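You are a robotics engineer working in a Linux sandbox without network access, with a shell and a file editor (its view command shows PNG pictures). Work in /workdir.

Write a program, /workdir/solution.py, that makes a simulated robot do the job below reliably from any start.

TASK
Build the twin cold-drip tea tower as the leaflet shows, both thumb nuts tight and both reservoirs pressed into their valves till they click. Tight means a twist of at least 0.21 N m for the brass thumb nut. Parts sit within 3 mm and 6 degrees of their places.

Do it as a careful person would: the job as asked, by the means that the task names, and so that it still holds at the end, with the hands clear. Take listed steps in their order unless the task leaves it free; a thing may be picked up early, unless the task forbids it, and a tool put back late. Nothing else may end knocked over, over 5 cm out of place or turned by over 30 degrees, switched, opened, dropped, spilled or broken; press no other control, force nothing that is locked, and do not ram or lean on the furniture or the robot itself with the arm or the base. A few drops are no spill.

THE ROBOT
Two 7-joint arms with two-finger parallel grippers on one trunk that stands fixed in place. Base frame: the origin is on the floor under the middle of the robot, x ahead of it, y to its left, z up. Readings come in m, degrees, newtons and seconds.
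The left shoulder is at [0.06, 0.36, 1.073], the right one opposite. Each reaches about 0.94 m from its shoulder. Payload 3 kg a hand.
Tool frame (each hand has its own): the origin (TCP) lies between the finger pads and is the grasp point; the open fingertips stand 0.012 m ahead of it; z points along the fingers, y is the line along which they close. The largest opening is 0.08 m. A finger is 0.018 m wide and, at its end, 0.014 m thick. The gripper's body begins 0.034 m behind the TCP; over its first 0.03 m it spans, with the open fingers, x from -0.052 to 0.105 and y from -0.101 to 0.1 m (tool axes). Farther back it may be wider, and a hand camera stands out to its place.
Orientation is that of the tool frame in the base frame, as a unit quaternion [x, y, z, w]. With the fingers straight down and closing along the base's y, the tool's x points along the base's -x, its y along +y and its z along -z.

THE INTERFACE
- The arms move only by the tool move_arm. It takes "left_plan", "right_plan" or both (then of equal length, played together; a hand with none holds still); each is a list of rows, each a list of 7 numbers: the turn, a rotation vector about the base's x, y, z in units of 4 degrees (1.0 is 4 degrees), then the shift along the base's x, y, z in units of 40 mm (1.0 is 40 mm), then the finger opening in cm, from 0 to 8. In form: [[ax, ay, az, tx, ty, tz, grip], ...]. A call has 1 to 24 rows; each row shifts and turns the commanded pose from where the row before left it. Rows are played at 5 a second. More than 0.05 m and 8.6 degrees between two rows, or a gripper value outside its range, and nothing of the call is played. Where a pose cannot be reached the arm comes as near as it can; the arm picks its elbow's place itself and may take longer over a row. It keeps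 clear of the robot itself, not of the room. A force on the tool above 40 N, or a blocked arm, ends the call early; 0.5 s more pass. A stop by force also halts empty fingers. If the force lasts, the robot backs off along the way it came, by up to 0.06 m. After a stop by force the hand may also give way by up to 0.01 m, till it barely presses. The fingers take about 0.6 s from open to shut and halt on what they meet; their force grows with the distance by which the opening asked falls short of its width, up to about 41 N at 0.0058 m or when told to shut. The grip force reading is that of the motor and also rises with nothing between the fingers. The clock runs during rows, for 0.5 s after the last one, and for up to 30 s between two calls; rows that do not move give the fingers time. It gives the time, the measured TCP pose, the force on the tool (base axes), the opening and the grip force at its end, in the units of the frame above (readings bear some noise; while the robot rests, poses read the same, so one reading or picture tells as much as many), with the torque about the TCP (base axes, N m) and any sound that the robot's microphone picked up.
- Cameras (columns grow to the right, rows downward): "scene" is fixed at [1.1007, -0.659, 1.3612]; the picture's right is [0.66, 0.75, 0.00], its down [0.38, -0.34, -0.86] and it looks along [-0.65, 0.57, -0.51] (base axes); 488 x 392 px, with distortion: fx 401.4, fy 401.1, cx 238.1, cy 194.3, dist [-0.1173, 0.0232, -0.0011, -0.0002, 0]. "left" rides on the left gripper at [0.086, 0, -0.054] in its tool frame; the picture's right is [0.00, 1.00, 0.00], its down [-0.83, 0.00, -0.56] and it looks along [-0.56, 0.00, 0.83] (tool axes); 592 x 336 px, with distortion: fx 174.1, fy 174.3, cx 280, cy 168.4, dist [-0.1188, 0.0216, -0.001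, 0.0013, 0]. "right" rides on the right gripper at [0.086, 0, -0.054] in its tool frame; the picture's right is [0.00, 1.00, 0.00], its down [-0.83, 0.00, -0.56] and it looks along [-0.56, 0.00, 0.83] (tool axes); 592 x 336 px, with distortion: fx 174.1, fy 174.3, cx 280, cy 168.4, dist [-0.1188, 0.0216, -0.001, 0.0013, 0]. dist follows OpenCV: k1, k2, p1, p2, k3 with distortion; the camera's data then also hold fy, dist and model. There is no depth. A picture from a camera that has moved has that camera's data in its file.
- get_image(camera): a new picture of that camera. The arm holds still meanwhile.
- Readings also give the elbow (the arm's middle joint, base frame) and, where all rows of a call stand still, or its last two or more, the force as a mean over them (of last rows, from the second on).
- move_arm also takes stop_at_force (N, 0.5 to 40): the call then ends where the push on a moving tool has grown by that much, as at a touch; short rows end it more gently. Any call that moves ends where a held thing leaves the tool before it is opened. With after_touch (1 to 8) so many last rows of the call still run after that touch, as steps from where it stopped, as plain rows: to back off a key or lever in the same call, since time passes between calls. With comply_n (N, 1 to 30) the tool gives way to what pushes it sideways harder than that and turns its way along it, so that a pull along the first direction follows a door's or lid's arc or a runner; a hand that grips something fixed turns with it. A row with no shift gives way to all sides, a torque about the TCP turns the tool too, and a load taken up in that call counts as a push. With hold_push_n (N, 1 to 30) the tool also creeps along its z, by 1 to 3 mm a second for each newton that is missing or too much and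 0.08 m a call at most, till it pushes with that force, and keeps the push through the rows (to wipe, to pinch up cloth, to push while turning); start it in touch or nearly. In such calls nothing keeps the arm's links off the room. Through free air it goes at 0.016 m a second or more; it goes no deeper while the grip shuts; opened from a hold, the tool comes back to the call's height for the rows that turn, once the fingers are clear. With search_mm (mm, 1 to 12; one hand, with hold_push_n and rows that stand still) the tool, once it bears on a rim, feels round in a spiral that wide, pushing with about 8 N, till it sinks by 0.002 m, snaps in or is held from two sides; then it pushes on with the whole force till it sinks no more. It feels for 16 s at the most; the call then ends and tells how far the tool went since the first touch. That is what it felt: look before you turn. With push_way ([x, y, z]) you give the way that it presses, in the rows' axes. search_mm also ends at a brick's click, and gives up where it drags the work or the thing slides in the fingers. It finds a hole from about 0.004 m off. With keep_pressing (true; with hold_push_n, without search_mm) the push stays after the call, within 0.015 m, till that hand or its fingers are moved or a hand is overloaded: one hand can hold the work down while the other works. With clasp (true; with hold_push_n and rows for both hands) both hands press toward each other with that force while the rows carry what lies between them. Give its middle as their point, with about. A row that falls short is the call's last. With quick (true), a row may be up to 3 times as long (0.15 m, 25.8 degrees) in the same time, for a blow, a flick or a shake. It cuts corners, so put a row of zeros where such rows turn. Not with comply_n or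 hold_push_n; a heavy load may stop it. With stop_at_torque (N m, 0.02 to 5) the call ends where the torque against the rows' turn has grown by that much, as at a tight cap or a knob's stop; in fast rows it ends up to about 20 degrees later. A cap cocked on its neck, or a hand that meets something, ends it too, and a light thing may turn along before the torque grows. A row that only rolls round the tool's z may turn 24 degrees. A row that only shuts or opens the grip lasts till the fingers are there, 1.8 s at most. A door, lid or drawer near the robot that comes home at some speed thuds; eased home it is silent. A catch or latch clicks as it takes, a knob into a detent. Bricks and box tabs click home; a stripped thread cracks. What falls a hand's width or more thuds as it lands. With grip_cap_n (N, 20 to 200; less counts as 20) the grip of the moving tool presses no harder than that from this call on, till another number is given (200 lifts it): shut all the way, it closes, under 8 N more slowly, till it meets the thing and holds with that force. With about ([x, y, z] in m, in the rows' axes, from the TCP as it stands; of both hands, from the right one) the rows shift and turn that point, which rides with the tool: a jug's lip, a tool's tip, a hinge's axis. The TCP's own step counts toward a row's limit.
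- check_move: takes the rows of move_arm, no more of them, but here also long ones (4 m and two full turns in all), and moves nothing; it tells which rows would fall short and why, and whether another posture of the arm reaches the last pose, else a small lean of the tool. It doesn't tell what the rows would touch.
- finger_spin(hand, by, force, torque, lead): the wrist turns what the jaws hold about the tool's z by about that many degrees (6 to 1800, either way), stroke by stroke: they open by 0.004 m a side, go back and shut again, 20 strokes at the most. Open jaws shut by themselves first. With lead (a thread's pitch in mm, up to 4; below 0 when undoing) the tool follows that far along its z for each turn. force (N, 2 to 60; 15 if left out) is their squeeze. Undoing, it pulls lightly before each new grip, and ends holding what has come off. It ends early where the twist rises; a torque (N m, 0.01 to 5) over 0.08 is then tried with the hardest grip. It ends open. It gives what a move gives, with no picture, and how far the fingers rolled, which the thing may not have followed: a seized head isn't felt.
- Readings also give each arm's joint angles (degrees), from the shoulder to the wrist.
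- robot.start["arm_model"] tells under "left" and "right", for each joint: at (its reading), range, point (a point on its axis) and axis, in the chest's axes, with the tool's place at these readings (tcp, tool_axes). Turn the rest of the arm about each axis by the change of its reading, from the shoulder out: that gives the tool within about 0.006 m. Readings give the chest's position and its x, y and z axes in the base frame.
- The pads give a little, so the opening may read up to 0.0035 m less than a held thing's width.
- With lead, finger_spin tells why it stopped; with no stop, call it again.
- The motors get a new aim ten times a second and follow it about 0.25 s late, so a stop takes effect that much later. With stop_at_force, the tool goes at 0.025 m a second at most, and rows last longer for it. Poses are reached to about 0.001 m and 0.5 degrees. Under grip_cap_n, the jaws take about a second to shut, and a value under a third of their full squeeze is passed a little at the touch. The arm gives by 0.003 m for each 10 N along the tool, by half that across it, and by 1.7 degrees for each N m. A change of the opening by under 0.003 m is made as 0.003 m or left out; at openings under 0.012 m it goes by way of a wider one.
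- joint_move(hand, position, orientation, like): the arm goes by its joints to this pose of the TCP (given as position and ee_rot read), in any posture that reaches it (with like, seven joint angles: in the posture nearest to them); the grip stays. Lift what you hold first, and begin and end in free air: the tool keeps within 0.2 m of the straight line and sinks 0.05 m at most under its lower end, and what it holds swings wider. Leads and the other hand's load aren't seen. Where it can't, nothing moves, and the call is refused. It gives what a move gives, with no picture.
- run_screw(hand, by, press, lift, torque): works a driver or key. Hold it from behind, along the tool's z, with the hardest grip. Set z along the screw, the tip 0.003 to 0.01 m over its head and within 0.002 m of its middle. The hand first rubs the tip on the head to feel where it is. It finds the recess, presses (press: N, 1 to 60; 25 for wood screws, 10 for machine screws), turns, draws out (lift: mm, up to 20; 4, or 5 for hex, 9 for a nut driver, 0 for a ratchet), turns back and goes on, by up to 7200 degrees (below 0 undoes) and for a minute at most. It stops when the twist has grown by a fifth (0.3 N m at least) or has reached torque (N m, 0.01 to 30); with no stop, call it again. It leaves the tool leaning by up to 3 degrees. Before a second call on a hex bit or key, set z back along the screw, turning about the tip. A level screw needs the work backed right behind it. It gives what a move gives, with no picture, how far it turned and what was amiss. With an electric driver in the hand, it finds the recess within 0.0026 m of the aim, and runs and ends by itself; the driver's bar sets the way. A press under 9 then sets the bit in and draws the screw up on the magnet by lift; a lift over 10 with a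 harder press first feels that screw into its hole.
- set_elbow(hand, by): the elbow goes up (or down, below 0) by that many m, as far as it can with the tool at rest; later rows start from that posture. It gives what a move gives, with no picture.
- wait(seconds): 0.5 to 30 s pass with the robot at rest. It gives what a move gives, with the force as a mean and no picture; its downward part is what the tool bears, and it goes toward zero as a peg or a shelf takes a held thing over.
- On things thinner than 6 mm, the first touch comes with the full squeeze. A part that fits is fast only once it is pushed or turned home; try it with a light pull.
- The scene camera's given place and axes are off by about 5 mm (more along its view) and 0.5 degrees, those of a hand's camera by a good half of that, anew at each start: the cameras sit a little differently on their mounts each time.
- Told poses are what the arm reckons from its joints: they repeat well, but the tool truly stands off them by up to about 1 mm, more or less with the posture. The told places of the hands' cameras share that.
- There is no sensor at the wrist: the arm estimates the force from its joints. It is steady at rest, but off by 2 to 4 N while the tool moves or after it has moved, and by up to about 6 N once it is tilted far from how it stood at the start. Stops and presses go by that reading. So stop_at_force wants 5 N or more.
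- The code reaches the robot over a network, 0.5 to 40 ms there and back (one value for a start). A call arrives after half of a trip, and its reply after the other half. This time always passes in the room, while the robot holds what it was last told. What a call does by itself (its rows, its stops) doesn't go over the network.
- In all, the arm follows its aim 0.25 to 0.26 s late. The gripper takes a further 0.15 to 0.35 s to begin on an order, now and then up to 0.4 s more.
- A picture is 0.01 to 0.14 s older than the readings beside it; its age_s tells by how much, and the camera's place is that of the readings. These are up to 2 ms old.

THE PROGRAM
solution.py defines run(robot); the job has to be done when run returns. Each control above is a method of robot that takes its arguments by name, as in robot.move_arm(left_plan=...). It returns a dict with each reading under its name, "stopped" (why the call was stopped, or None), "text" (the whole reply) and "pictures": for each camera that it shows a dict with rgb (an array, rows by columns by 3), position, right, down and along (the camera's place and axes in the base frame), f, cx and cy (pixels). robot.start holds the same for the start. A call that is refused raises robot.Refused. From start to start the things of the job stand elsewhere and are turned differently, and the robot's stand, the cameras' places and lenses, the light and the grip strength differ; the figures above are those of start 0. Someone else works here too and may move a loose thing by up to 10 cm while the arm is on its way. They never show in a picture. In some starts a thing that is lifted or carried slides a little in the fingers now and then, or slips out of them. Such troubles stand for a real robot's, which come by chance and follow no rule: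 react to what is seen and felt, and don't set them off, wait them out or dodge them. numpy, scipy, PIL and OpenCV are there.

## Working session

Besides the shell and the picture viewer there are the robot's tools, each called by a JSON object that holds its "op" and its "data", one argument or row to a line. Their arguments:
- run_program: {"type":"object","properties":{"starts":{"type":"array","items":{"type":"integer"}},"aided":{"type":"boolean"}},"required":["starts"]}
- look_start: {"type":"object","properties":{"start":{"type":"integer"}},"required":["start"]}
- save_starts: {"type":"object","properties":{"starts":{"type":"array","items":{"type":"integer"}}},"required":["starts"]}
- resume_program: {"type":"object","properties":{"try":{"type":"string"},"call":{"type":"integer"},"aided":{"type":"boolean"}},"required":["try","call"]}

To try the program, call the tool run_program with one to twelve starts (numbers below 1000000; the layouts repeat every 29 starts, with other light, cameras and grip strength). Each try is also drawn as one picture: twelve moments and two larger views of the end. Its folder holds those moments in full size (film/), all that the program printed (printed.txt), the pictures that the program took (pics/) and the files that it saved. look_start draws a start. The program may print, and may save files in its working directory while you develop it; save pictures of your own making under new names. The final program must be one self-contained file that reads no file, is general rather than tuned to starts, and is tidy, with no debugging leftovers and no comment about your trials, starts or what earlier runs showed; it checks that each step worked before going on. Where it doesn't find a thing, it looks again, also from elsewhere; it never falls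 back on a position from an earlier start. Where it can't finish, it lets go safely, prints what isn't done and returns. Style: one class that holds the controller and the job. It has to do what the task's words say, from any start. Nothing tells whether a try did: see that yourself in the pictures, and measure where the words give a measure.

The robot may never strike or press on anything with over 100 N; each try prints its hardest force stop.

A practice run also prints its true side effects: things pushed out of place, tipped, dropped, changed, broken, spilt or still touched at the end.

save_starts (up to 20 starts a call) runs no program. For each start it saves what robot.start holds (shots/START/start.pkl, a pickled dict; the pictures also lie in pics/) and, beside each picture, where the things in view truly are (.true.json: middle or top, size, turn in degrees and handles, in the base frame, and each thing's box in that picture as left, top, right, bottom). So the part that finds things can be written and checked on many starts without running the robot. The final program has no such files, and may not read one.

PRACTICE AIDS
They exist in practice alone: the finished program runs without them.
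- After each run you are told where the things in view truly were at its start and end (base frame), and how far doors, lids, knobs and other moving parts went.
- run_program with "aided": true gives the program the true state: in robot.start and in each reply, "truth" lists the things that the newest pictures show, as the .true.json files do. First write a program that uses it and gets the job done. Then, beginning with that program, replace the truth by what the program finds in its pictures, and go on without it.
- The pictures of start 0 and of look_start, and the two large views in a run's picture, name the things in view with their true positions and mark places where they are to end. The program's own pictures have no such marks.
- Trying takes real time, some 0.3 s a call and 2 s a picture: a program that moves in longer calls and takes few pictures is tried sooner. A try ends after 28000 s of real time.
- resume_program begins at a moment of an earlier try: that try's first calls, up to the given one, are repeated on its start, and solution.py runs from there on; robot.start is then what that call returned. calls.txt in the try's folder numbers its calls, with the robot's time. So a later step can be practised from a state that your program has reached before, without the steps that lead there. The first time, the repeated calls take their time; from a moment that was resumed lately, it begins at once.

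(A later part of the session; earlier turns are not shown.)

```bash
cd /workdir && ls && wc -l src/*.py && cat build.py && cat src/a_head.py
```

```text
an.py
build.py
data.py
ed.py
ex_topple.py
fit0.py
fk.py
lib0.py
off.py
pics
pr.sh
runs
shots
solution.py
src
src_v1
src_v2
src_v3
src_v4
src_v5
start0
t_12.py
t_blk.py
t_c2.py
t_cal.py
t_col.py
t_det.py
t_e2.py
t_elb.py
t_fall.py
t_ff.py
t_grip.py
t_hand.py
t_lay.py
t_leaf.py
t_map.py
t_opt.py
t_plan.py
t_shelf.py
t_slide.py
t_sur.py
truth.py
v
vw.py
   280 src/a_head.py
   505 src/b_move.py
   260 src/c_see.py
   580 src/d_job.py
   123 src/z_dev.py
  1748 total
import sys,glob,zlib,base64
src=open('/workdir/src/a_head.py').read()+''.join(open(f).read() for f in sorted(glob.glob('/workdir/src/[b-y]_*.py')))
if sys.argv[1:2]==['final']:
    src=src.rstrip()+'\n\n\ndef run(robot):\n    TeaTower(robot).build()\n'
else:
    st=[a for a in sys.argv[1:] if a.endswith('.pkl')];ex=[a for a in sys.argv[1:] if a.endswith('.py')]
    src+='\nSTOP=99;SKIP=0\n'+''.join(a+'\n' for a in sys.argv[1:] if '=' in a)
    src+='\nSTATE=%r\n'%(base64.b64encode(zlib.compress(open(st[0],'rb').read())) if st else None)+open('/workdir/src/z_dev.py').read()+''.join(open(e).read() for e in ex)
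compile(src,'s','exec');open('/workdir/solution.py','w').write(src)
"""Builds the twin cold-drip tea tower with two arms and their hand cameras.

Parts are found by colour, located by fitting their outlines to the pictures, taken with a grasp that
keeps the arm clear of everything else, and lowered into place under a force guard.
Lengths are in metres, angles in degrees; a part's own frame has its origin in the middle of its top.
"""
from types import SimpleNamespace as Record

import cv2
import numpy as np
from scipy.spatial.transform import Rotation

TABLE = 0.74
BASE_TOP = 0.766
ROD_TOP = 0.99
ROD_STEP = 0.974  # where the threaded studs widen into the rods
ROD_X = 0.112
SEAT_X = 0.042
ELBOW_Y = 0.385  # the wall stands close beside the left shoulder
SAFE_GAP = 0.003
TIGHT_GAP = 0.001
TWIST = 0.3  # N m; well above the 0.21 asked for, since the reading is noisy
LEAST_TWIST = 0.24
PITCH = 1.25  # mm
PLAIN = 0.5  # a part is plainly seen when this share of its outline lies on edges
MAX_SETBACKS = 8  # in a row, with no part fitted in between
IN_HOLDERS = ("brew glass", "valve", "reservoir")
HANDS = ("left", "right")
PARKED = {"left": np.array([0.47, 0.37, 1.18]), "right": np.array([0.47, -0.43, 1.18])}
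UP = np.array([0.0, 0.0, 1.0])
FINGERS_DOWN = np.diag([-1.0, 1.0, -1.0])
CAMERA_AXES = Rotation.from_euler("xyz", [-34.24, 0, 90], degrees=True).as_matrix()
CAMERA_PLACE = np.array([0.0859, 0.0, -0.0543])

# Spheres that cover the wrist and the forearm: outward, back along the forearm, sideways, radius.
LINKS = np.array([(0, 0, -0.012, 0.058), (0, 0, 0.04, 0.058), (0, 0, 0.082, 0.06), (0.045, 0, 0, 0.057),
                  (0, 0.05, 0.085, 0.055), (0, 0.1, 0.075, 0.052), (0, 0.15, 0.05, 0.055)]
                 + [(0, back, 0, 0.063) for back in np.arange(0.08, 0.4, 0.04)])

# Mean and spread of log brightness, log red/green and log blue/green, all relative to the table.
COLOURS = {
    "table": ((-0.08, 0.01, 0.0), (0.26, 0.045, 0.055)),
    "wood": ((0.18, -0.085, 0.115), (0.15, 0.035, 0.045)),
    "amber": ((-0.36, 0.09, -0.1), (0.16, 0.06, 0.09)),
    "black": ((-1.2, -0.23, 0.42), (0.35, 0.08, 0.10)),
    "grey": ((-0.1, -0.24, 0.42), (0.22, 0.05, 0.06)),
    "white": ((0.38, -0.235, 0.39), (0.14, 0.05, 0.07)),
    "glass": ((-0.11, -0.11, 0.245), (0.13, 0.04, 0.06)),
    "gold": ((0.1, -0.05, -0.29), (0.4, 0.09, 0.10)),
    "bronze": ((-0.6, 0.24, -0.58), (0.22, 0.09, 0.18)),
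    "blue": ((-0.6, -0.4, 0.85), (0.35, 0.25, 0.22)),
}


# Outline elements. shade is +1 where the part is brighter than what lies beyond the edge, -1 where darker.
def ring(z, r, x=0.0, half="all", shade=0):
    return Record(form="ring", at=np.array([x, 0, z]), r=r, half=half, shade=shade)


def flanks(z0, z1, r, x=0.0, shade=0):
    return Record(form="flanks", at=np.array([x, 0, z0]), height=z1 - z0, r=r, shade=shade)


def frame(hx, y0, y1, z0, z1, shade=0):
    corners = np.array([[-hx, y0, z0], [hx, y0, z0], [hx, y1, z1], [-hx, y1, z1]])
    at = corners.mean(0)
    return [Record(form="line", at=at, a=corners[i - 1] - at, b=corners[i] - at, shade=shade) for i in range(4)]


def tucked(element, steepest):
    """An element under an overhang, which shows only to sight lines flatter than this slope."""
    return Record(**vars(element), steepest=steepest)


def moved(outline, x, z):
    return [Record(**{**vars(element), "at": element.at + (x, 0, z)}) for element in outline]


# Colour probes: the share of these points at height z that has (or, if not wanted, lacks) the colours.
def disc(colours, z, r0, r1, wanted=True):
    points = np.mgrid[-r1:r1 + 1e-6:0.001, -r1:r1 + 1e-6:0.001].reshape(2, -1).T
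    radius = np.hypot(*points.T)
    return Record(colours=colours, z=z, points=points[(radius >= r0) & (radius <= r1)], wanted=wanted)


def strip(colours, z, x0, x1, y0, y1, wanted=True):
    points = np.mgrid[x0:x1:0.001, y0:y1:0.001].reshape(2, -1).T
    return Record(colours=colours, z=z, points=points, wanted=wanted)


def board(hx, hy):
    return [strip("wood", -0.002, -hx + 0.004, hx - 0.004, -hy + 0.003, hy - 0.003),
            strip("wood", -0.002, -hx, hx, hy + 0.004, hy + 0.012, False),
            strip("wood", -0.002, -hx, hx, -hy - 0.012, -hy - 0.004, False),
            strip("wood", -0.002, hx + 0.004, hx + 0.014, -hy, hy, False),
            strip("wood", -0.002, -hx - 0.014, -hx - 0.004, -hy, hy, False)]


SHEET = 0.307 * np.array([np.sin(np.radians(30)), np.cos(np.radians(30))])

# top: height of a part's top as it is laid out; solids: (radius, depth of top, depth of bottom).
KINDS = {
    "base": Record(
        top=BASE_TOP, yaws=range(-88, 92, 4), probes=board(0.135, 0.055),
        outline=frame(0.135, -0.055, 0.055, 0, 0, 1) + [
            element for side in (-1, 1) for element in (
                flanks(0.005, 0.08, 0.0086, side * ROD_X), flanks(0.095, 0.219, 0.004, side * ROD_X),
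                ring(0, 0.0293, side * SEAT_X, "near"))]),
    "leaflet": Record(
        top=TABLE, yaws=range(-12, 13, 2),
        probes=[strip("white grey", 0, -0.205, 0.205, 0.001, 0.007),
                strip("white grey", 0, -0.205, 0.205, -0.01, -0.002, False)] + [
                    strip("white grey", 0.05, x - 0.006, x + 0.006, 0.02, 0.036, abs(x) < 0.212)
                    for x in (-0.222, -0.204, 0.204, 0.222)],
        outline=frame(0.212, 0.0025, SHEET[0], 0.0043, SHEET[1], 1)),
    "beaker": Record(
        top=0.806, width=0.056, depth=0.01, room=(0.0, 0.04),
        probes=[disc("glass white", -0.045, 0, 0.02), disc("glass white", -0.064, 0, 0.024)],
        solids=[(0.028, 0, 0.066)],
        outline=[ring(0, 0.028), ring(0, 0.0255), flanks(-0.062, -0.004, 0.028), ring(-0.066, 0.028, half="near")]),
    "shelf": Record(
        top=0.767, width=0.052, depth=0.003, yaws=range(-88, 92, 4), room=(0.1, 0.03),
        probes=board(0.13, 0.026), solids=[(0.0, 0, 0.015)],
        outline=frame(0.13, -0.026, 0.026, 0, 0) + [
            ring(0, r, side * x) for side in (-1, 1) for x, r in ((SEAT_X, 0.0119), (ROD_X, 0.0046))]),
    "brew glass": Record(
        top=0.832, width=0.054, depth=0.01, probes=[disc("amber bronze", -0.012, 0, 0.02), disc("amber bronze", -0.04, 0, 0.02),
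                           disc("grey", -0.055, 0.024, 0.04)],
        solids=[(0.027, 0, 0.055), (0.011, 0.055, 0.082)],
        outline=[ring(0, 0.027), ring(0, 0.0242), flanks(-0.052, -0.004, 0.0265), ring(-0.055, 0.026, half="near")]),
    "filter": Record(
        top=0.804, width=0.012, depth=0.001, probes=[disc("white", -0.061, 0.005, 0.019), disc("white", -0.061, 0.027, 0.033, False)],
        solids=[(0.006, 0, 0.014), (0.002, 0.014, 0.061), (0.0225, 0.061, 0.064)],
        outline=[ring(-0.061, 0.0225, half="far", shade=1), ring(-0.063, 0.0225, half="near", shade=1),
                 ring(0, 0.006, half="far"), flanks(-0.013, -0.002, 0.006), ring(-0.014, 0.006, half="near")]),
    "spacer": Record(
        top=0.832, width=0.0174, depth=0.001, room=(0.0, 0.018), probes=[disc("bronze", -0.075, 0, 0.005), disc("bronze", -0.045, 0, 0.005),
                           disc("bronze gold", -0.015, 0, 0.005), disc("bronze", 0.03, 0, 0.005, False)],
        solids=[(0.0087, 0, 0.092)],
        outline=[ring(0, 0.0087), ring(0, 0.0047, shade=-1), flanks(-0.09, -0.003, 0.0087),
                 ring(-0.092, 0.0087, half="near")]),
    "nut": Record(
        top=0.757, width=0.029, depth=0.004, probes=[disc("gold", 0, 0.006, 0.013), disc("gold", 0, 0.019, 0.025, False)],
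        solids=[(0.015, 0, 0.011), (0.009, 0.011, 0.017)],
        outline=[ring(0, 0.0145), ring(0, 0.004, shade=-1), ring(-0.011, 0.0145, half="near"),
                 tucked(ring(-0.017, 0.009, half="near"), 0.5), tucked(flanks(-0.017, -0.013, 0.009), 0.3)]),
    "valve": Record(
        top=0.792, width=0.034, depth=0.004, probes=[disc("black", 0, 0, 0.015), disc("black", 0, 0.022, 0.028, False)],
        solids=[(0.017, 0, 0.015), (0.011, 0.015, 0.043)],
        outline=[ring(0, 0.017, half="far"), ring(0, 0.007, shade=-1), flanks(-0.014, -0.001, 0.017),
                 ring(-0.015, 0.017, half="near")]),
    "reservoir": Record(
        top=0.824, width=0.056, depth=0.012, probes=[disc("blue", -0.012, 0, 0.022), disc("blue", -0.05, 0, 0.022)],
        solids=[(0.028, 0, 0.067), (0.0065, 0.067, 0.081)],
        outline=[ring(0, 0.028), ring(0, 0.0252), flanks(-0.063, -0.004, 0.0275), ring(-0.067, 0.027, half="near")]),
    "lid": Record(
        top=0.768, width=0.015, depth=0.003, probes=[disc("wood", -0.014, 0.012, 0.026), disc("wood", -0.014, 0.034, 0.04, False),
                           disc("gold bronze", -0.004, 0, 0.006)],
        solids=[(0.0075, 0, 0.014), (0.029, 0.014, 0.02), (0.024, 0.02, 0.028)],
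        outline=[ring(-0.014, 0.029), ring(-0.02, 0.029, half="near"), ring(0, 0.0075, half="far"),
                 flanks(-0.013, -0.002, 0.0075), ring(-0.014, 0.0075, half="near")]),
}

# How the parts that can fall over come to lie: the lean of their axis, the height of their origin, their colours.
FALLEN = {"beaker": (90, 0.028, "glass"), "brew glass": (90, 0.027, "amber bronze"),
          "filter": (106, 0.0058, "white grey glass"), "spacer": (90, 0.0087, "bronze gold"),
          "valve": (67, 0.0218, "black"), "reservoir": (90, 0.028, "blue")}


def turn(vector):
    """The rotation matrix of a rotation vector in radians."""
    return cv2.Rodrigues(np.asarray(vector, float))[0]


def placed(position, yaw=0.0, lean=0.0):
    """A pose that is upright, or whose top leans toward the heading yaw."""
    return Record(p=np.array(position, float), R=turn(UP * np.radians(yaw)) @ turn([0, np.radians(lean), 0]))


def carried(tool, grip):
    """The pose of a part in the room, given its pose in the tool's frame."""
    return Record(p=tool.p + tool.R @ grip.p, R=tool.R @ grip.R)


def heading(pose):
    return np.degrees(np.arctan2(-pose.R[0, 1], pose.R[1, 1]))


def lean_toward(pose, yaw):
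    return np.degrees(np.arctan2(pose.R[:2, 2] @ (np.cos(np.radians(yaw)), np.sin(np.radians(yaw))), pose.R[2, 2]))


def fallen(pose):
    return pose.R[2, 2] < 0.7


def settled(pose):
    """A fitted pose made exactly upright or, for a fallen part, rid of any turn about its own axis."""
    if not fallen(pose):
        return placed(pose.p, heading(pose))
    yaw = np.degrees(np.arctan2(pose.R[1, 2], pose.R[0, 2]))
    return placed(pose.p, yaw, lean_toward(pose, yaw))


def outline_of(kind, pose):
    """A part's outline as seen from above, which for a fallen one is from its side."""
    if not fallen(pose):
        return KINDS[kind].outline
    return [element for r, top, bottom in KINDS[kind].solids
            for element in (flanks(-bottom, -top, r), ring(-top, r, half="top"), ring(-bottom, r, half="bottom"))]


def attitude(angles):
    """The tool's axes for a yaw, a tilt about the closing line and a roll, all from fingers down."""
    return Rotation.from_euler("ZYX", angles, degrees=True).as_matrix() @ FINGERS_DOWN


def angles_of(axes, near_yaw):
    yaw, tilt, roll = Rotation.from_matrix(axes @ FINGERS_DOWN).as_euler("ZYX", degrees=True)
    return np.array([near_yaw + (yaw - near_yaw + 180) % 360 - 180, tilt, roll])


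def pad_reach(tilt):
    """How far below its middle a finger's square pad reaches at this tilt."""
    return 0.009 * (abs(np.cos(np.radians(tilt))) + abs(np.sin(np.radians(tilt))))


def shifts(x, y, z, step, turns=((0, 0, 0),), lever=(0, 0, 0)):
    """A grid of shifts that reaches this far to either side, each with every one of the turns (rotation vectors).

    The turns are about a pivot, from which lever leads to the part's origin.
    """
    ranges = [np.arange(-round(r / step), round(r / step) + 1) * step for r in (x, y, z)]
    grid = np.stack(np.meshgrid(*ranges, [0], [0], [0]), -1).reshape(-1, 6)
    return np.vstack([grid + np.r_[turn(vector) @ lever - lever, vector] for vector in np.radians(turns)])


def column(centre, top, radius=0.0, half=(0.0, 0.0), yaw=0.0, bottom=0.0, slope=0.0):
    """An upright box with rounded corners, which also serves as a cylinder; its top may rise along its y."""
    return [centre[0], centre[1], np.cos(np.radians(yaw)), np.sin(np.radians(yaw)), *half, radius, top, bottom, slope]


def distances(points, columns, hollow_below=False):
    """Signed distance of each point from each column; unless hollow_below, they reach down to the floor."""
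    cx, cy, c, s, hx, hy, radius, top, bottom, slope = np.array(columns, np.float32).T
    x, y, z = np.moveaxis(points.astype(np.float32), -1, 0)[..., None]
    across = c * (y - cy) - s * (x - cx)
    u, v = np.abs(c * (x - cx) + s * (y - cy)) - hx, np.abs(across) - hy
    side = np.hypot(np.maximum(u, 0), np.maximum(v, 0)) + np.minimum(np.maximum(u, v), 0) - radius
    high = (z - top - slope * across) / np.hypot(1, slope)
    if hollow_below:
        high = np.maximum(high, bottom - z)
    return np.hypot(np.maximum(side, 0), np.maximum(high, 0)) + np.minimum(np.maximum(side, high), 0)


def beads(xs, ys, zs, radius):
    """Spheres (x, y, z, radius) on a grid."""
    return np.stack(np.meshgrid(xs, ys, zs, [radius]), -1).reshape(-1, 4)


# Seats on the tower in the leaflet's order: the part, its places along the tower, the height of its top when
# home, how far above that it meets its hole or rod, how far above it comes to rest, and what it is lined up with.
STEPS = [
    ("beaker", (-SEAT_X, SEAT_X), 0.827, 0.005, 0.0, "base"),
    ("shelf", (0.0,), 0.8665, 0.139, 0.0, "rods"),
    ("brew glass", (-SEAT_X, SEAT_X), 0.923, 0.026, 0.0, "shelf"),
    ("filter", (-SEAT_X, SEAT_X), 0.936, 0.051, 0.0, "brew glass"),
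    ("spacer", (-ROD_X, ROD_X), 0.959, 0.124, 0.0, "rod"),
    ("shelf", (0.0,), 0.9735, 0.032, 0.0, "rods"),
    ("nut", (-ROD_X, ROD_X), 0.9905, 0.017, 0.009, "rod"),
    ("valve", (-SEAT_X, SEAT_X), 0.9885, 0.028, 0.0, "shelf"),
    ("reservoir", (-SEAT_X, SEAT_X), 1.0555, 0.014, 0.001, "valve"),
    ("lid", (-SEAT_X, SEAT_X), 1.0755, 0.008, 0.0, "reservoir"),
]


class Setback(Exception):
    """A step did not work; the message says what was seen or felt."""
```

```bash
cd /workdir && cat src/b_move.py
```

```text
class TeaTower:
    def __init__(self, robot):
        self.robot = robot
        self.reading = robot.start
        self.arms = {hand: self.make_arm(hand, side) for hand, side in zip(HANDS, (1, -1))}
        self.tower = None
        self.leaflet = None
        self.loose = []
        self.holders = []
        self.holes = []
        self.work_area = None
        self.misses = []
        self.bumps = []
        self.heard = []
        self.sweeps = 0
        self.seats = [Record(kind=kind, step=step, x=x, top=top, entry=entry, short=short, guide=guide,
                             filled=False, fast=not short, askew=None, doubted=False, tries=0)
                      for step, (kind, places, top, entry, short, guide) in enumerate(STEPS) for x in places]

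    def make_arm(self, hand, side):
        arm = Record(hand=hand, side=side, held=None, parked=False, offsets=[], level=0.0,
                     shoulder=self.reading["chest position"] + np.array(self.reading["arm_model"][hand]["point"][1]),
                     p=np.array(self.reading[hand + "_position"]), opening=0.08,
                     angles=angles_of(Rotation.from_quat(self.reading[hand + "_ee_rot"]).as_matrix(), 0),
                     mount=Record(p=CAMERA_PLACE.copy(), R=CAMERA_AXES.copy()))
        across, levels = np.linspace(-0.092, 0.092, 19), np.linspace(-0.1, -0.044, 6)
        shell = np.vstack([beads([-1, 1], across, levels, 0.01), beads([0], across, levels[-1:], 0.01),
                           beads([0], across[[0, -1]], levels[:-1], 0.01)])
        middle, back = 1 - np.abs(shell[:, 1]) / 0.092, np.minimum((-0.034 - shell[:, 2]) / 0.055, 1)
        shell[:, 0] *= 0.009 + 0.003 * middle + (0.005 + 0.006 * middle) * back
        around = np.arange(20) * np.pi / 10
        arm.body = np.vstack([
            shell,
            beads([-0.048, -0.04], np.linspace(-0.012, 0.012, 5), np.linspace(-0.076, -0.044, 5), 0.005),
            [[0.092, 0, -0.064, 0.021]], np.linspace([0.03, 0, -0.1, 0.008], [0.08, 0, -0.07, 0.008], 6),
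            [[0.035 * np.cos(a), 0.035 * np.sin(a), z, 0.011] for a in around for z in (-0.116, -0.135, -0.155)],
            *(np.linspace([0.032 * x, 0, z, 0.016], [0.017 * x, 0.085 * side, z, 0.016], 9)
              for x in (-1, 1) for z in (-0.119, -0.141)),
            beads([0], [0.085 * side], [-0.119, -0.141], 0.016),
            beads([-0.01, 0.01], np.linspace(-0.04, -0.09, 6) * side, [-0.11], 0.01)])
        return arm

    # ------------------------------------------------------------------ moving

    def rows(self, arm, position=None, angles=None, step=0.045):
        """The rows of a straight move from where the arm was last sent."""
        position = arm.p if position is None else np.array(position, float)
        angles = arm.angles if angles is None else np.array(angles, float)
        count = int(max(1, np.ceil(np.linalg.norm(position - arm.p) / step),
                        np.ceil(np.linalg.norm(angles - arm.angles) / 8)))
        axes = attitude(np.linspace(arm.angles, angles, count + 1))
        turns = Rotation.from_matrix(axes[1:] @ axes[:-1].transpose(0, 2, 1)).as_rotvec(degrees=True)
        shift = (position - arm.p) / count
        arm.p, arm.angles = position, angles
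        return [[*map(float, np.r_[vector / 4, shift / 0.04]), 100 * arm.opening] for vector in turns]

    def note(self, reply):
        self.reading = reply
        if reply.get("heard"):
            self.heard.append(str(reply["heard"]))

    def play(self, plans, rest=0, **options):
        """Plays each hand's rows, then rest rows that stand still. Returns why it was stopped, or None."""
        length = max(map(len, plans.values())) + rest
        for first in range(0, length, 24):
            chunk = {hand + "_plan": (rows + [[0.0] * 6 + [100 * self.arms[hand].opening]] * length)[
                first:min(first + 24, length)] for hand, rows in plans.items()}
            starts = {hand: self.told_position(self.arms[hand]) for hand in plans}
            self.note(self.robot.move_arm(**chunk, **options))
            stopped = self.reading["stopped"]
            if stopped:
                for hand in plans:
                    self.resync(self.arms[hand])
                    if "blocked" in stopped:
                        self.back_off(self.arms[hand], starts[hand])
                return stopped
        return None

    def back_off(self, arm, start):
        way = start - arm.p
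        rows = self.rows(arm, arm.p + way * min(1.0, 0.06 / (np.linalg.norm(way) + 1e-6)), step=0.015)
        self.note(self.robot.move_arm(**{arm.hand + "_plan": rows}))

    def told_position(self, arm):
        return np.array(self.reading[arm.hand + "_position"]) - (np.mean(arm.offsets, 0) if arm.offsets else 0)

    def told_angles(self, arm, axes=None):
        """The tool's angles; the joints tell how far round the wrist is wound."""
        joints = self.reading[arm.hand + "_joint angles"]
        axes = Rotation.from_quat(self.reading[arm.hand + "_ee_rot"]).as_matrix() if axes is None else axes
        return angles_of(axes, arm.side * (joints[6] - joints[0] - joints[2]))

    def resync(self, arm):
        """Takes over the measured pose where it differs from the expected one by more than its noise."""
        position, angles = self.told_position(arm), self.told_angles(arm)
        arm.p = position if np.linalg.norm((position - arm.p)[:2]) > 0.003 else np.r_[arm.p[:2], position[2]]
        if np.abs(angles - arm.angles).max() > 2:
            arm.angles = angles

    def move(self, arm, rows, rest=0, **options):
        """Plays rows that should meet nothing."""
        self.check(arm, self.play({arm.hand: rows}, rest, **options))
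        if np.linalg.norm(self.told_position(arm) - arm.p) > 0.015 or np.abs(self.told_angles(arm) - arm.angles).max() > 8:
            self.resync(arm)
            self.check(arm, "it fell short")

    def check(self, arm, stopped):
        if stopped and arm.held and "left the tool" in stopped:
            self.lose(arm)
        if stopped:
            self.bumps.append(Record(hand=arm.hand, p=arm.p, angles=arm.angles))
            raise Setback(f"the {arm.hand} arm's move ended early ({stopped})")

    def lose(self, arm):
        part, arm.held = arm.held.part, None
        self.loose.append(part)
        raise Setback(f"the {part.kind} slipped out of the fingers")

    def go(self, arm, position=None, angles=None, step=0.045, rest=0):
        """A straight move through free air."""
        self.move(arm, self.rows(arm, position, angles, step), rest)

    def set_fingers(self, arm, opening):
        arm.opening = float(np.clip(opening, 0, 0.08))
        self.play({arm.hand: []}, 3)
        return self.reading[arm.hand + "_grip_width"]

    def look(self, arm):
        """A picture from the resting arm; it also tells exactly where the tool stands."""
        picture = self.robot.get_image(camera=arm.hand)["pictures"][arm.hand]
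        view = self.make_view(arm.hand, picture, self.reading[arm.hand + "_grip_width"])
        arm.offsets.append(self.reading[arm.hand + "_position"] - view.p)
        arm.p, arm.angles = view.p.copy(), self.told_angles(arm, view.R)
        if arm.held:
            view.load = self.solids_of(arm.held.kind, carried(view, arm.held.grip))
        return view

    def travel_height(self, arm, angles):
        """The height of the tool at which it and its load pass over everything."""
        tool = Record(p=np.zeros(3), R=attitude(angles))
        spheres = self.hand_spheres(arm, 0.08)
        hang = (spheres[:, 3] - spheres[:, :3] @ tool.R[2]).max()
        if arm.held:
            hang = max(hang, *(-solid[8] for solid in self.solids_of(arm.held.kind, carried(tool, arm.held.grip))))
        return max([ROD_TOP + 0.01] + [seat.top for seat in self.seats if seat.filled]) + 0.025 + hang

    def within_reach(self, arm, position, angles):
        """This position, drawn toward the shoulder as far as the arm needs, or ahead as far as the elbow does."""
        position, axes = np.array(position, float), attitude(angles)
        while self.wrist(arm, position, axes).elbow[1] > ELBOW_Y and position[0] < 0.55:
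            position[0] += 0.005
        while self.wrist(arm, position, axes).stretch > 0.7145:
            position[:2] += 0.005 * (arm.shoulder - position)[:2]
        return position

    def bent_rows(self, arm, start, end, angles, step=0.04):
        """Rows along the line from start to end, bent where it leaves the arm's reach."""
        count = int(max(np.linalg.norm(end - start) / step, np.linalg.norm(angles - arm.angles) / 7.8)) + 1
        stations = zip(np.linspace(start, end, count + 1)[1:], np.linspace(arm.angles, angles, count + 1)[1:])
        return [row for place, turned in stations for row in self.rows(arm, self.within_reach(arm, place, turned), turned)]

    def travel(self, arm, position, angles):
        """Goes to a pose from above, by way of a height that clears everything."""
        other = self.arms[HANDS[arm.hand == "left"]]
        if not other.parked:
            self.park(other)
        arm.parked = False
        height = max(self.travel_height(arm, arm.angles), self.travel_height(arm, angles))
        self.rise(arm, height)
        above = np.r_[position[:2], max(height, position[2])]
        descent = above[2] - position[2] > 0.001
        self.move(arm, self.bent_rows(arm, arm.p, above, angles), 0 if descent else 3)
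        if descent:
            self.untwist(arm)
            self.descend(arm, position, angles)

    def descend(self, arm, position, angles):
        """Goes down to a pose: briskly while there is room all round, then under a force guard."""
        obstacles, roomy, axes = self.obstacles(), np.array(position, float), attitude(angles)
        opening = max(arm.opening, self.reading[arm.hand + "_grip_width"])
        while roomy[2] < arm.p[2] - 0.01 and self.gaps(arm, roomy, axes, opening, obstacles, []).min() < 0.012:
            roomy[2] += 0.01
        tight = roomy[2] > position[2]
        self.move(arm, self.bent_rows(arm, arm.p, roomy, angles, 0.035), 0 if tight else 3)
        if tight:
            self.move(arm, self.bent_rows(arm, roomy, position, angles, 0.005), 2, stop_at_force=10)

    def rise(self, arm, height):
        if arm.p[2] < height - 0.003:
            self.move(arm, self.bent_rows(arm, arm.p, np.r_[arm.p[:2], height], arm.angles))

    def untwist(self, arm):
        """Undoes the twist that the upper arm gathers from move to move and that would swing the elbow out."""
        joints, axes = list(self.reading[arm.hand + "_joint angles"]), attitude(arm.angles)
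        if abs(joints[2]) > 18:
            reach = self.wrist(arm, arm.p, axes).centre - arm.shoulder
            joints[0], joints[2] = float(-arm.side * np.degrees(np.arctan2(reach[1], reach[0]))), 0.0
            self.note(self.robot.joint_move(hand=arm.hand, position=arm.p.tolist(), like=joints,
                                            orientation=Rotation.from_matrix(axes).as_quat().tolist()))

    def park(self, arm):
        self.rise(arm, self.travel_height(arm, arm.angles))
        self.move(arm, self.bent_rows(arm, arm.p, PARKED[arm.hand], np.zeros(3)))
        self.untwist(arm)
        arm.parked = True

    # ------------------------------------------------------------------ keeping clear

    @staticmethod
    def wrist(arm, position, axes):
        """Where the wrist and the elbow stand for a tool pose, with the elbow up."""
        down = axes[:, 2]
        forearm = outward = (position - 0.207 * down - arm.shoulder) * (1, 1, 0)
        for _ in range(3):
            out = forearm + 0.8 * outward / np.linalg.norm(outward)
            out = out - down * (out @ down)
            out /= np.linalg.norm(out)
            centre = position - 0.207 * down - 0.088 * out
            stretch = np.linalg.norm(centre - arm.shoulder)
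            line = (centre - arm.shoulder) / stretch
            lift = (UP - line * line[2]) / np.hypot(*line[:2])
            bend = np.arccos(min(1.0, (stretch ** 2 + 0.3928 ** 2 - 0.3266 ** 2) / (2 * stretch * 0.3928)))
            forearm = line * np.cos(bend + 0.2116) - lift * np.sin(bend + 0.2116)
        return Record(centre=centre, out=out, left=np.cross(out, down), forearm=forearm, stretch=stretch,
                      elbow=centre - 0.3928 * (line * np.cos(bend) - lift * np.sin(bend)))

    @staticmethod
    def hand_spheres(arm, opening):
        fingers = [beads([-0.005, 0.005], side * (opening / 2 + np.array(ys)), zs, 0.005) for side in (-1, 1)
                   for ys, zs in (((0.005, 0.011), (0.007, -0.002)), ((0.016,), (-0.011,)), ((0.022,), (-0.02, -0.03)))]
        return np.vstack([arm.body] + fingers)

    def solids_of(self, kind, pose):
        solids, yaw, axis = [], heading(pose), pose.R[:, 2]
        for radius, top, bottom in KINDS[kind].solids:
            if fallen(pose):
                middle, half = pose.p - axis * (top + bottom) / 2, (bottom - top) / 2
                long, high = np.array([[half, radius], [radius, half]]) @ (np.hypot(*axis[:2]), abs(axis[2]))
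                solids.append(column(middle, middle[2] + high, 0, (long, radius), yaw, middle[2] - high))
            else:
                half = (0.13, 0.026) if kind == "shelf" else (0.0, 0.0)
                solids.append(column(pose.p, pose.p[2] - top, radius, half, yaw, pose.p[2] - bottom))
        return solids

    def seat_pose(self, seat):
        place = self.tower.p + self.tower.R[:, 0] * seat.x
        return placed([*place[:2], seat.top], heading(self.tower))

    def tower_solids(self, without=()):
        """The tower as built so far, but for the parts in these seats."""
        solids = [column(self.tower.p, BASE_TOP - 0.001, 0, (0.135, 0.055), heading(self.tower))]
        for side in (-1, 1):
            rod = self.tower.p + self.tower.R[:, 0] * side * ROD_X
            solids += [column(rod, ROD_TOP, 0.004), column(rod, 0.851, 0.0086)]
        return solids + [solid for seat in self.seats if seat.filled and all(seat is not other for other in without)
                         for solid in self.solids_of(seat.kind, self.seat_pose(seat))]

    def loose_solids(self, *without):
        return [solid for part in self.loose if all(part is not other for other in without)
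                for solid in self.solids_of(part.kind, part.pose)]

    def obstacles(self, *without):
        foot, behind, yaw = self.leaflet.p, self.leaflet.R[:, 1], heading(self.leaflet)
        sheet = column(foot, TABLE, 0, (0.22, SHEET[0]), yaw, slope=SHEET[1] / SHEET[0])
        wall = column(foot + behind * 0.72, 2.0, 0, (1.0, 0.5), yaw)
        return [sheet, wall] + self.tower_solids() + self.loose_solids(*without) + self.holders

    def gaps(self, arm, position, axes, opening, obstacles, own):
        """The clearance of the hand and forearm from each obstacle; own is the part between the fingers."""
        wrist, hand, body = self.wrist(arm, position, axes), self.hand_spheres(arm, opening), len(arm.body)
        centres = np.vstack([hand[:, :3] @ axes.T + position,
                             wrist.centre + LINKS[:, :3] @ [wrist.out, -wrist.forearm, -arm.side * wrist.left]])
        radii = np.r_[hand[:, 3], LINKS[:, 3]][:, None]
        centres[body:len(hand), 2] += 0.002
        return np.r_[(distances(centres, obstacles) - radii).min(0),
                     (distances(centres[:body], own + [column(position, TABLE, 1.0)]) - radii[:body]).min(0)]

    def strain(self, arm, position, angles, opening, obstacles, own):
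        """A cost for the tool standing here, and the least clearance."""
        axes = attitude(angles)
        wrist = self.wrist(arm, position, axes)
        bearing = np.degrees(np.arctan2(*(position - arm.shoulder)[1::-1]))
        spin = np.degrees(np.arctan2(axes[:, 1] @ wrist.out, axes[:, 1] @ wrist.left))
        spin = arm.side * (angles[0] - bearing + (bearing - spin - angles[0] + 180) % 360 - 180)
        crossing = PARKED[HANDS[arm.hand == "left"]] - position
        skew = abs(wrist.forearm @ wrist.left)
        if (wrist.stretch > 0.714 or wrist.forearm @ wrist.out < -0.3 or skew > 0.35 or not -200 <= spin <= 110
                or np.hypot(*crossing[:2]) < 0.3 or -arm.side * crossing[1] < 0.16
                or np.hypot(*(wrist.centre - arm.shoulder)[:2]) < 0.225
                or arm.side > 0 and self.wrist(arm, np.r_[position[:2], 1.12], axes).elbow[1] > ELBOW_Y):
            return np.inf, -np.inf
        gaps = self.gaps(arm, position, axes, opening, obstacles, own)
        cost = (np.maximum(0.02 - gaps, 0) ** 2 / 0.02 + 8 * np.maximum(0.004 - gaps, 0)).sum()
        cost += 15 * max(0, wrist.stretch - 0.68) ** 2 + 0.02 * skew
        cost += 3e-5 * max(0, abs(spin + 46) - 100) + 1e-3 * max(0, abs(spin + 46) - 142)
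        cost += 0.05 * sum(bump.hand == arm.hand and np.hypot(*(bump.p - position)[:2]) < 0.025
                           and np.abs(bump.angles - angles).max() < 20 for bump in self.bumps)
        return cost, gaps.min()

    @staticmethod
    def tool_pose(kind, pose, grasp, yaw, taking=False):
        """Where the tool stands to hold the part in this pose; only to take it, it may stand aside."""
        lean = lean_toward(pose, yaw)
        angles = np.array([yaw, grasp.tilt + lean, grasp.roll])
        depth = grasp.depth - pad_reach(grasp.tilt) + pad_reach(0)
        pad = pose.p + placed(UP, yaw, lean).R @ [grasp.along, taking * grasp.aside, -depth]
        return pad - 0.003 * attitude(angles)[:, 2], angles

    def best_yaw(self, arm, kind, pose, grasp, obstacles, taking):
        """The least strained way to stand at a part with this grasp, as (cost, clearance, yaw)."""
        def attempt(yaw):
            cost, gap = self.strain(arm, *self.tool_pose(kind, pose, grasp, yaw, taking), opening, obstacles, own)
            return cost + 1e-5 * abs(yaw - bearing), gap, yaw

        opening, own = grasp.opening if taking else KINDS[kind].width + 0.01, self.solids_of(kind, pose)
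        bearing = np.degrees(np.arctan2(*(pose.p - arm.shoulder)[1::-1]))
        is_round = kind != "shelf" and not fallen(pose)
        yaws = bearing + np.arange(-216, 217, 12) if is_round else heading(pose) + np.arange(-360, 361, 180)
        yaws = [yaw for yaw in yaws
                if abs(arm.side * (yaw - bearing) + 46) < 175 and abs(grasp.tilt + lean_toward(pose, yaw)) < 65]
        best = min(map(attempt, yaws), default=(np.inf, -np.inf, 0.0))
        if is_round and best[0] < np.inf:
            best = min(best, *map(attempt, best[2] + np.array([-8, -4, 4, 8])))
        return best

    @staticmethod
    def grasps(part, fine):
        """The ways to hold a part, the plainest first; fine adds steps between them and shallower grips."""
        model, shelf = KINDS[part.kind], part.kind == "shelf"
        if fallen(part.pose):
            lean, found = lean_toward(part.pose, heading(part.pose)), []
            for tilt in (*range(28, 64, 5), *range(70, 150, 10)):
                for depth in (0.005, 0.011) if tilt < 65 else (0.008, model.solids[0][2] / 2):
                    lack = TABLE + 0.002 + pad_reach(lean - tilt) - part.pose.p[2] + depth * part.pose.R[2, 2]
                    found += [Record(tilt=side * tilt, along=side * max(lack, 0), aside=0.0, roll=0, depth=depth,
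                                     opening=min(0.08, model.width + 0.02), cost=2e-4 * abs(tilt - lean) - depth / 2)
                              for side in (-1, 1)]
            return sorted(found, key=lambda grasp: grasp.cost)
        tilts = range(-20, 31, 5 if fine else 10) if shelf else range(-52, 53, 4) if fine else range(-40, 41, 8)
        alongs = np.arange(-0.045, 0.05, 0.01) if shelf else (-0.004, 0.0, 0.004) if fine else (0.0,)
        depths = (model.depth, 0.003) if fine and model.depth > 0.005 else (model.depth,)
        dodges = [(0.0, 0)] + [(side * aside, -side * roll) for side in (-1, 1) if shelf
                               for aside, roll in ((0, 4), (0.005, 4), (0.005, 8), (0.011, 8), (0.011, 12))]
        found = [Record(tilt=tilt, along=along, aside=aside, roll=roll, depth=depth,
                        opening=min(0.08, model.width + (0.012 + 2 * abs(aside) if shelf else 0.02)),
                        cost=5e-4 * abs(tilt) + 0.15 * abs(along) + 0.5 * abs(aside) + 1.5e-3 * abs(roll) - depth)
                 for tilt in tilts for along in alongs for depth in depths for aside, roll in dodges]
        return sorted(found, key=lambda grasp: grasp.cost)

    def plan(self, parts, goals, fine=False, grasps=None):
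        """Chooses which of the parts goes to which goal pose, with which arm and grasp; gap is the least clearance."""
        kind, best = parts[0].kind, Record(cost=np.inf, gap=-np.inf)
        for part in parts:
            obstacles, puts = np.float32(self.obstacles(part)), {}
            for grasp in grasps or self.grasps(part, fine):
                for arm in self.arms.values():
                    cost = grasp.cost + 0.002 * arm.parked
                    if cost >= best.cost:
                        continue
                    take = self.best_yaw(arm, kind, part.pose, grasp, obstacles, True)
                    if cost + take[0] >= best.cost:
                        continue
                    key = (arm.hand, grasp.tilt, grasp.along, grasp.roll, grasp.depth)
                    if key not in puts:
                        puts[key] = min(self.best_yaw(arm, kind, goal, grasp, obstacles, False) + (number,)
                                        for number, goal in enumerate(goals))
                    put = puts[key]
                    if cost + take[0] + put[0] < best.cost:
                        best = Record(cost=cost + take[0] + put[0], gap=min(take[1], put[1]), part=part, arm=arm,
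                                      grasp=grasp, take_yaw=take[2], put_yaw=put[2], goal=put[3], spot=None)
        if best.gap < TIGHT_GAP and not (fine or grasps or fallen(parts[0].pose)):
            return self.plan(parts, goals, True)
        return best

    def polish(self, plan, goals):
        """Varies the grasp of a tight plan a little, for more clearance."""
        if not -0.01 < plan.gap < SAFE_GAP or fallen(plan.part.pose):
            return plan
        grasp, rolls = plan.grasp, (0, -2, 2) if plan.part.kind == "shelf" else (0,)
        return self.plan([plan.part], goals, grasps=[
            Record(**{**vars(grasp), "tilt": grasp.tilt + tilt, "roll": grasp.roll + roll,
                      "depth": max(0.0, grasp.depth - lift), "cost": lift})
            for lift in (0.0, 0.003) for tilt in (0, -2, 2, -4, 4) for roll in rolls])

    def outlook(self, part):
        """The clearance with which the part can be fitted when its turn comes."""
        loose, seats = self.loose, self.seats
        step = min(seat.step for seat in seats if seat.kind == part.kind and not seat.filled)
        later = {seat.kind for seat in seats if seat.step > step}
        self.loose = [other for other in loose if other.kind in later]
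        self.seats = [Record(**{**vars(seat), "filled": seat.filled or seat.step < step}) for seat in seats]
        plan = self.plan([part], [self.seat_pose(seat) for seat in seats if seat.step == step])
        self.loose, self.seats = loose, seats
        return plan.gap

    def room_to_take(self, part, without=None):
        """The best clearance with which the part can be taken now, if the part without were gone."""
        obstacles = np.float32(self.obstacles(part, without))
        return max(self.best_yaw(arm, part.kind, part.pose, grasp, obstacles, True)[1]
                   for grasp in self.grasps(part, True) for arm in self.arms.values())

    def clearings(self, part):
        """Roomy places on the table, the roomiest first."""
        grid = np.mgrid[0.3:0.86:0.02, -0.24:0.3:0.02, TABLE:TABLE + 1].T.reshape(-1, 3)
        inside = [cv2.pointPolygonTest(self.work_area, (x, y), True) >= -0.01 for x, y, _ in grid]
        ends = np.linspace(-0.11, 0.11, 5) if part.kind == "shelf" else [0.0]
        room = np.min([distances(grid + [x, 0, 0.001], self.obstacles(part)).min(1) for x in ends], 0)
        places = []
        for cell in np.argsort(-room):
            if inside[cell] and room[cell] > 0.045 and all(np.linalg.norm(grid[cell] - p) > 0.06 for p in places):
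                places.append(grid[cell])
        return places[:10]

    def free_spots(self, part):
        """Where the part can be stood: a roomy place on the table, or an empty holder that takes its neck."""
        solids = KINDS[part.kind].solids
        if part.kind not in IN_HOLDERS:
            return [placed(place + solids[-1][2] * UP) for place in self.clearings(part)[:6]]
        return [placed(hole.p + solids[0][2] * UP) for hole in self.holes if hole.radius >= solids[1][0]
                and all(np.hypot(*(other.pose.p - hole.p)[:2]) > 0.05 for other in self.loose)]

    def neighbours(self, part, reach):
        return [other for other in self.loose if np.hypot(*(other.pose.p - part.pose.p)[:2]) < reach]

    def plan_detour(self, part, sake):
        """A plan that moves the part to a spot where it is easy to take and in nobody's way, or None.

        The part sake is the one that needs the room.
        """
        home = part.pose
        for spot in self.free_spots(part) if part.detours < 2 else []:
            plan = self.plan([part], [spot])
            part.pose = plan.spot = spot
            good = (plan.gap > TIGHT_GAP and (sake is part or self.room_to_take(sake) > TIGHT_GAP)
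                    and all(self.outlook(other) > TIGHT_GAP for other in self.neighbours(part, 0.13)))
            part.pose = home
            if good:
                return plan
        return None

    def plan_righting(self, part):
        """A plan that stands a fallen part up, or that first lays it where there is room to do so, or None."""
        spots = self.free_spots(part)
        plan = self.plan([part], spots) if spots else None
        if plan and plan.gap > TIGHT_GAP:
            plan.spot = spots[plan.goal]
            return plan
        (lean, height, _), length = FALLEN[part.kind], KINDS[part.kind].solids[-1][2]
        beds = [placed(place + placed(UP, yaw).R @ (length / 2, 0, height), yaw, lean)
                for place in self.clearings(part) for yaw in range(0, 360, 20)]
        moves = [self.plan([part], [bed]) for bed in beds]
        beds, moves = ([item for item, move in zip(items, moves) if move.gap > TIGHT_GAP] for items in (beds, moves))
        if not beds:
            return None
        spots += [self.seat_pose(seat) for seat in self.open_seats() if seat.kind == part.kind]
        loose, self.loose = self.loose, [other for other in self.loose if other is not part]
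        backward = self.plan([Record(kind=part.kind, pose=spot) for spot in spots], beds,
                             grasps=self.grasps(Record(kind=part.kind, pose=beds[0]), True))
        self.loose = loose
        if backward.gap < SAFE_GAP:
            return None
        moves[backward.goal].spot = beds[backward.goal]
        return moves[backward.goal]

    def plan_relief(self, part):
        """A plan that brings the part out of its tight place or moves a neighbour out of the way, or None."""
        if fallen(part.pose):
            plan = self.plan_righting(part) if part.detours < 4 else None
            if plan:
                return plan
        if self.room_to_take(part) > TIGHT_GAP:
            return None if part.kind in IN_HOLDERS or fallen(part.pose) else self.plan_detour(part, part)
        for other in self.neighbours(part, 0.16):
            if other is not part and self.room_to_take(part, other) > SAFE_GAP:
                detour = self.plan_detour(other, part)
                if detour:
                    return detour
        return None

    def open_seats(self):
        """The empty seats of the first step that is not complete."""
        step = min((seat.step for seat in self.seats if not seat.filled), default=None)
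        return [seat for seat in self.seats if seat.step == step and not seat.filled]

    def next_plan(self, seats):
        """What to take next: a part for one of these seats, or first one that must come out of a tight place."""
        parts = [part for part in self.loose if part.kind == seats[0].kind]
        if not parts:
            raise Setback(f"no {seats[0].kind} was found")
        goals = [self.seat_pose(seat) for seat in seats]
        plan = self.polish(self.plan(parts, goals), goals)
        awkward = parts if plan.gap < TIGHT_GAP else []
        for part in self.loose:
            if part.kind not in IN_HOLDERS + ("shelf", seats[0].kind) and part.weighed < seats[0].step:
                awkward = awkward + [part] * int(self.outlook(part) < TIGHT_GAP)
                part.weighed = seats[0].step if awkward and awkward[-1] is part else len(STEPS)
        for part in awkward:
            relief = self.plan_relief(part)
            if relief:
                for other in awkward:
                    other.weighed = -1
                return relief
        if plan.gap < -0.002:
            raise Setback(f"no {seats[0].kind} can be reached")
        return plan
```

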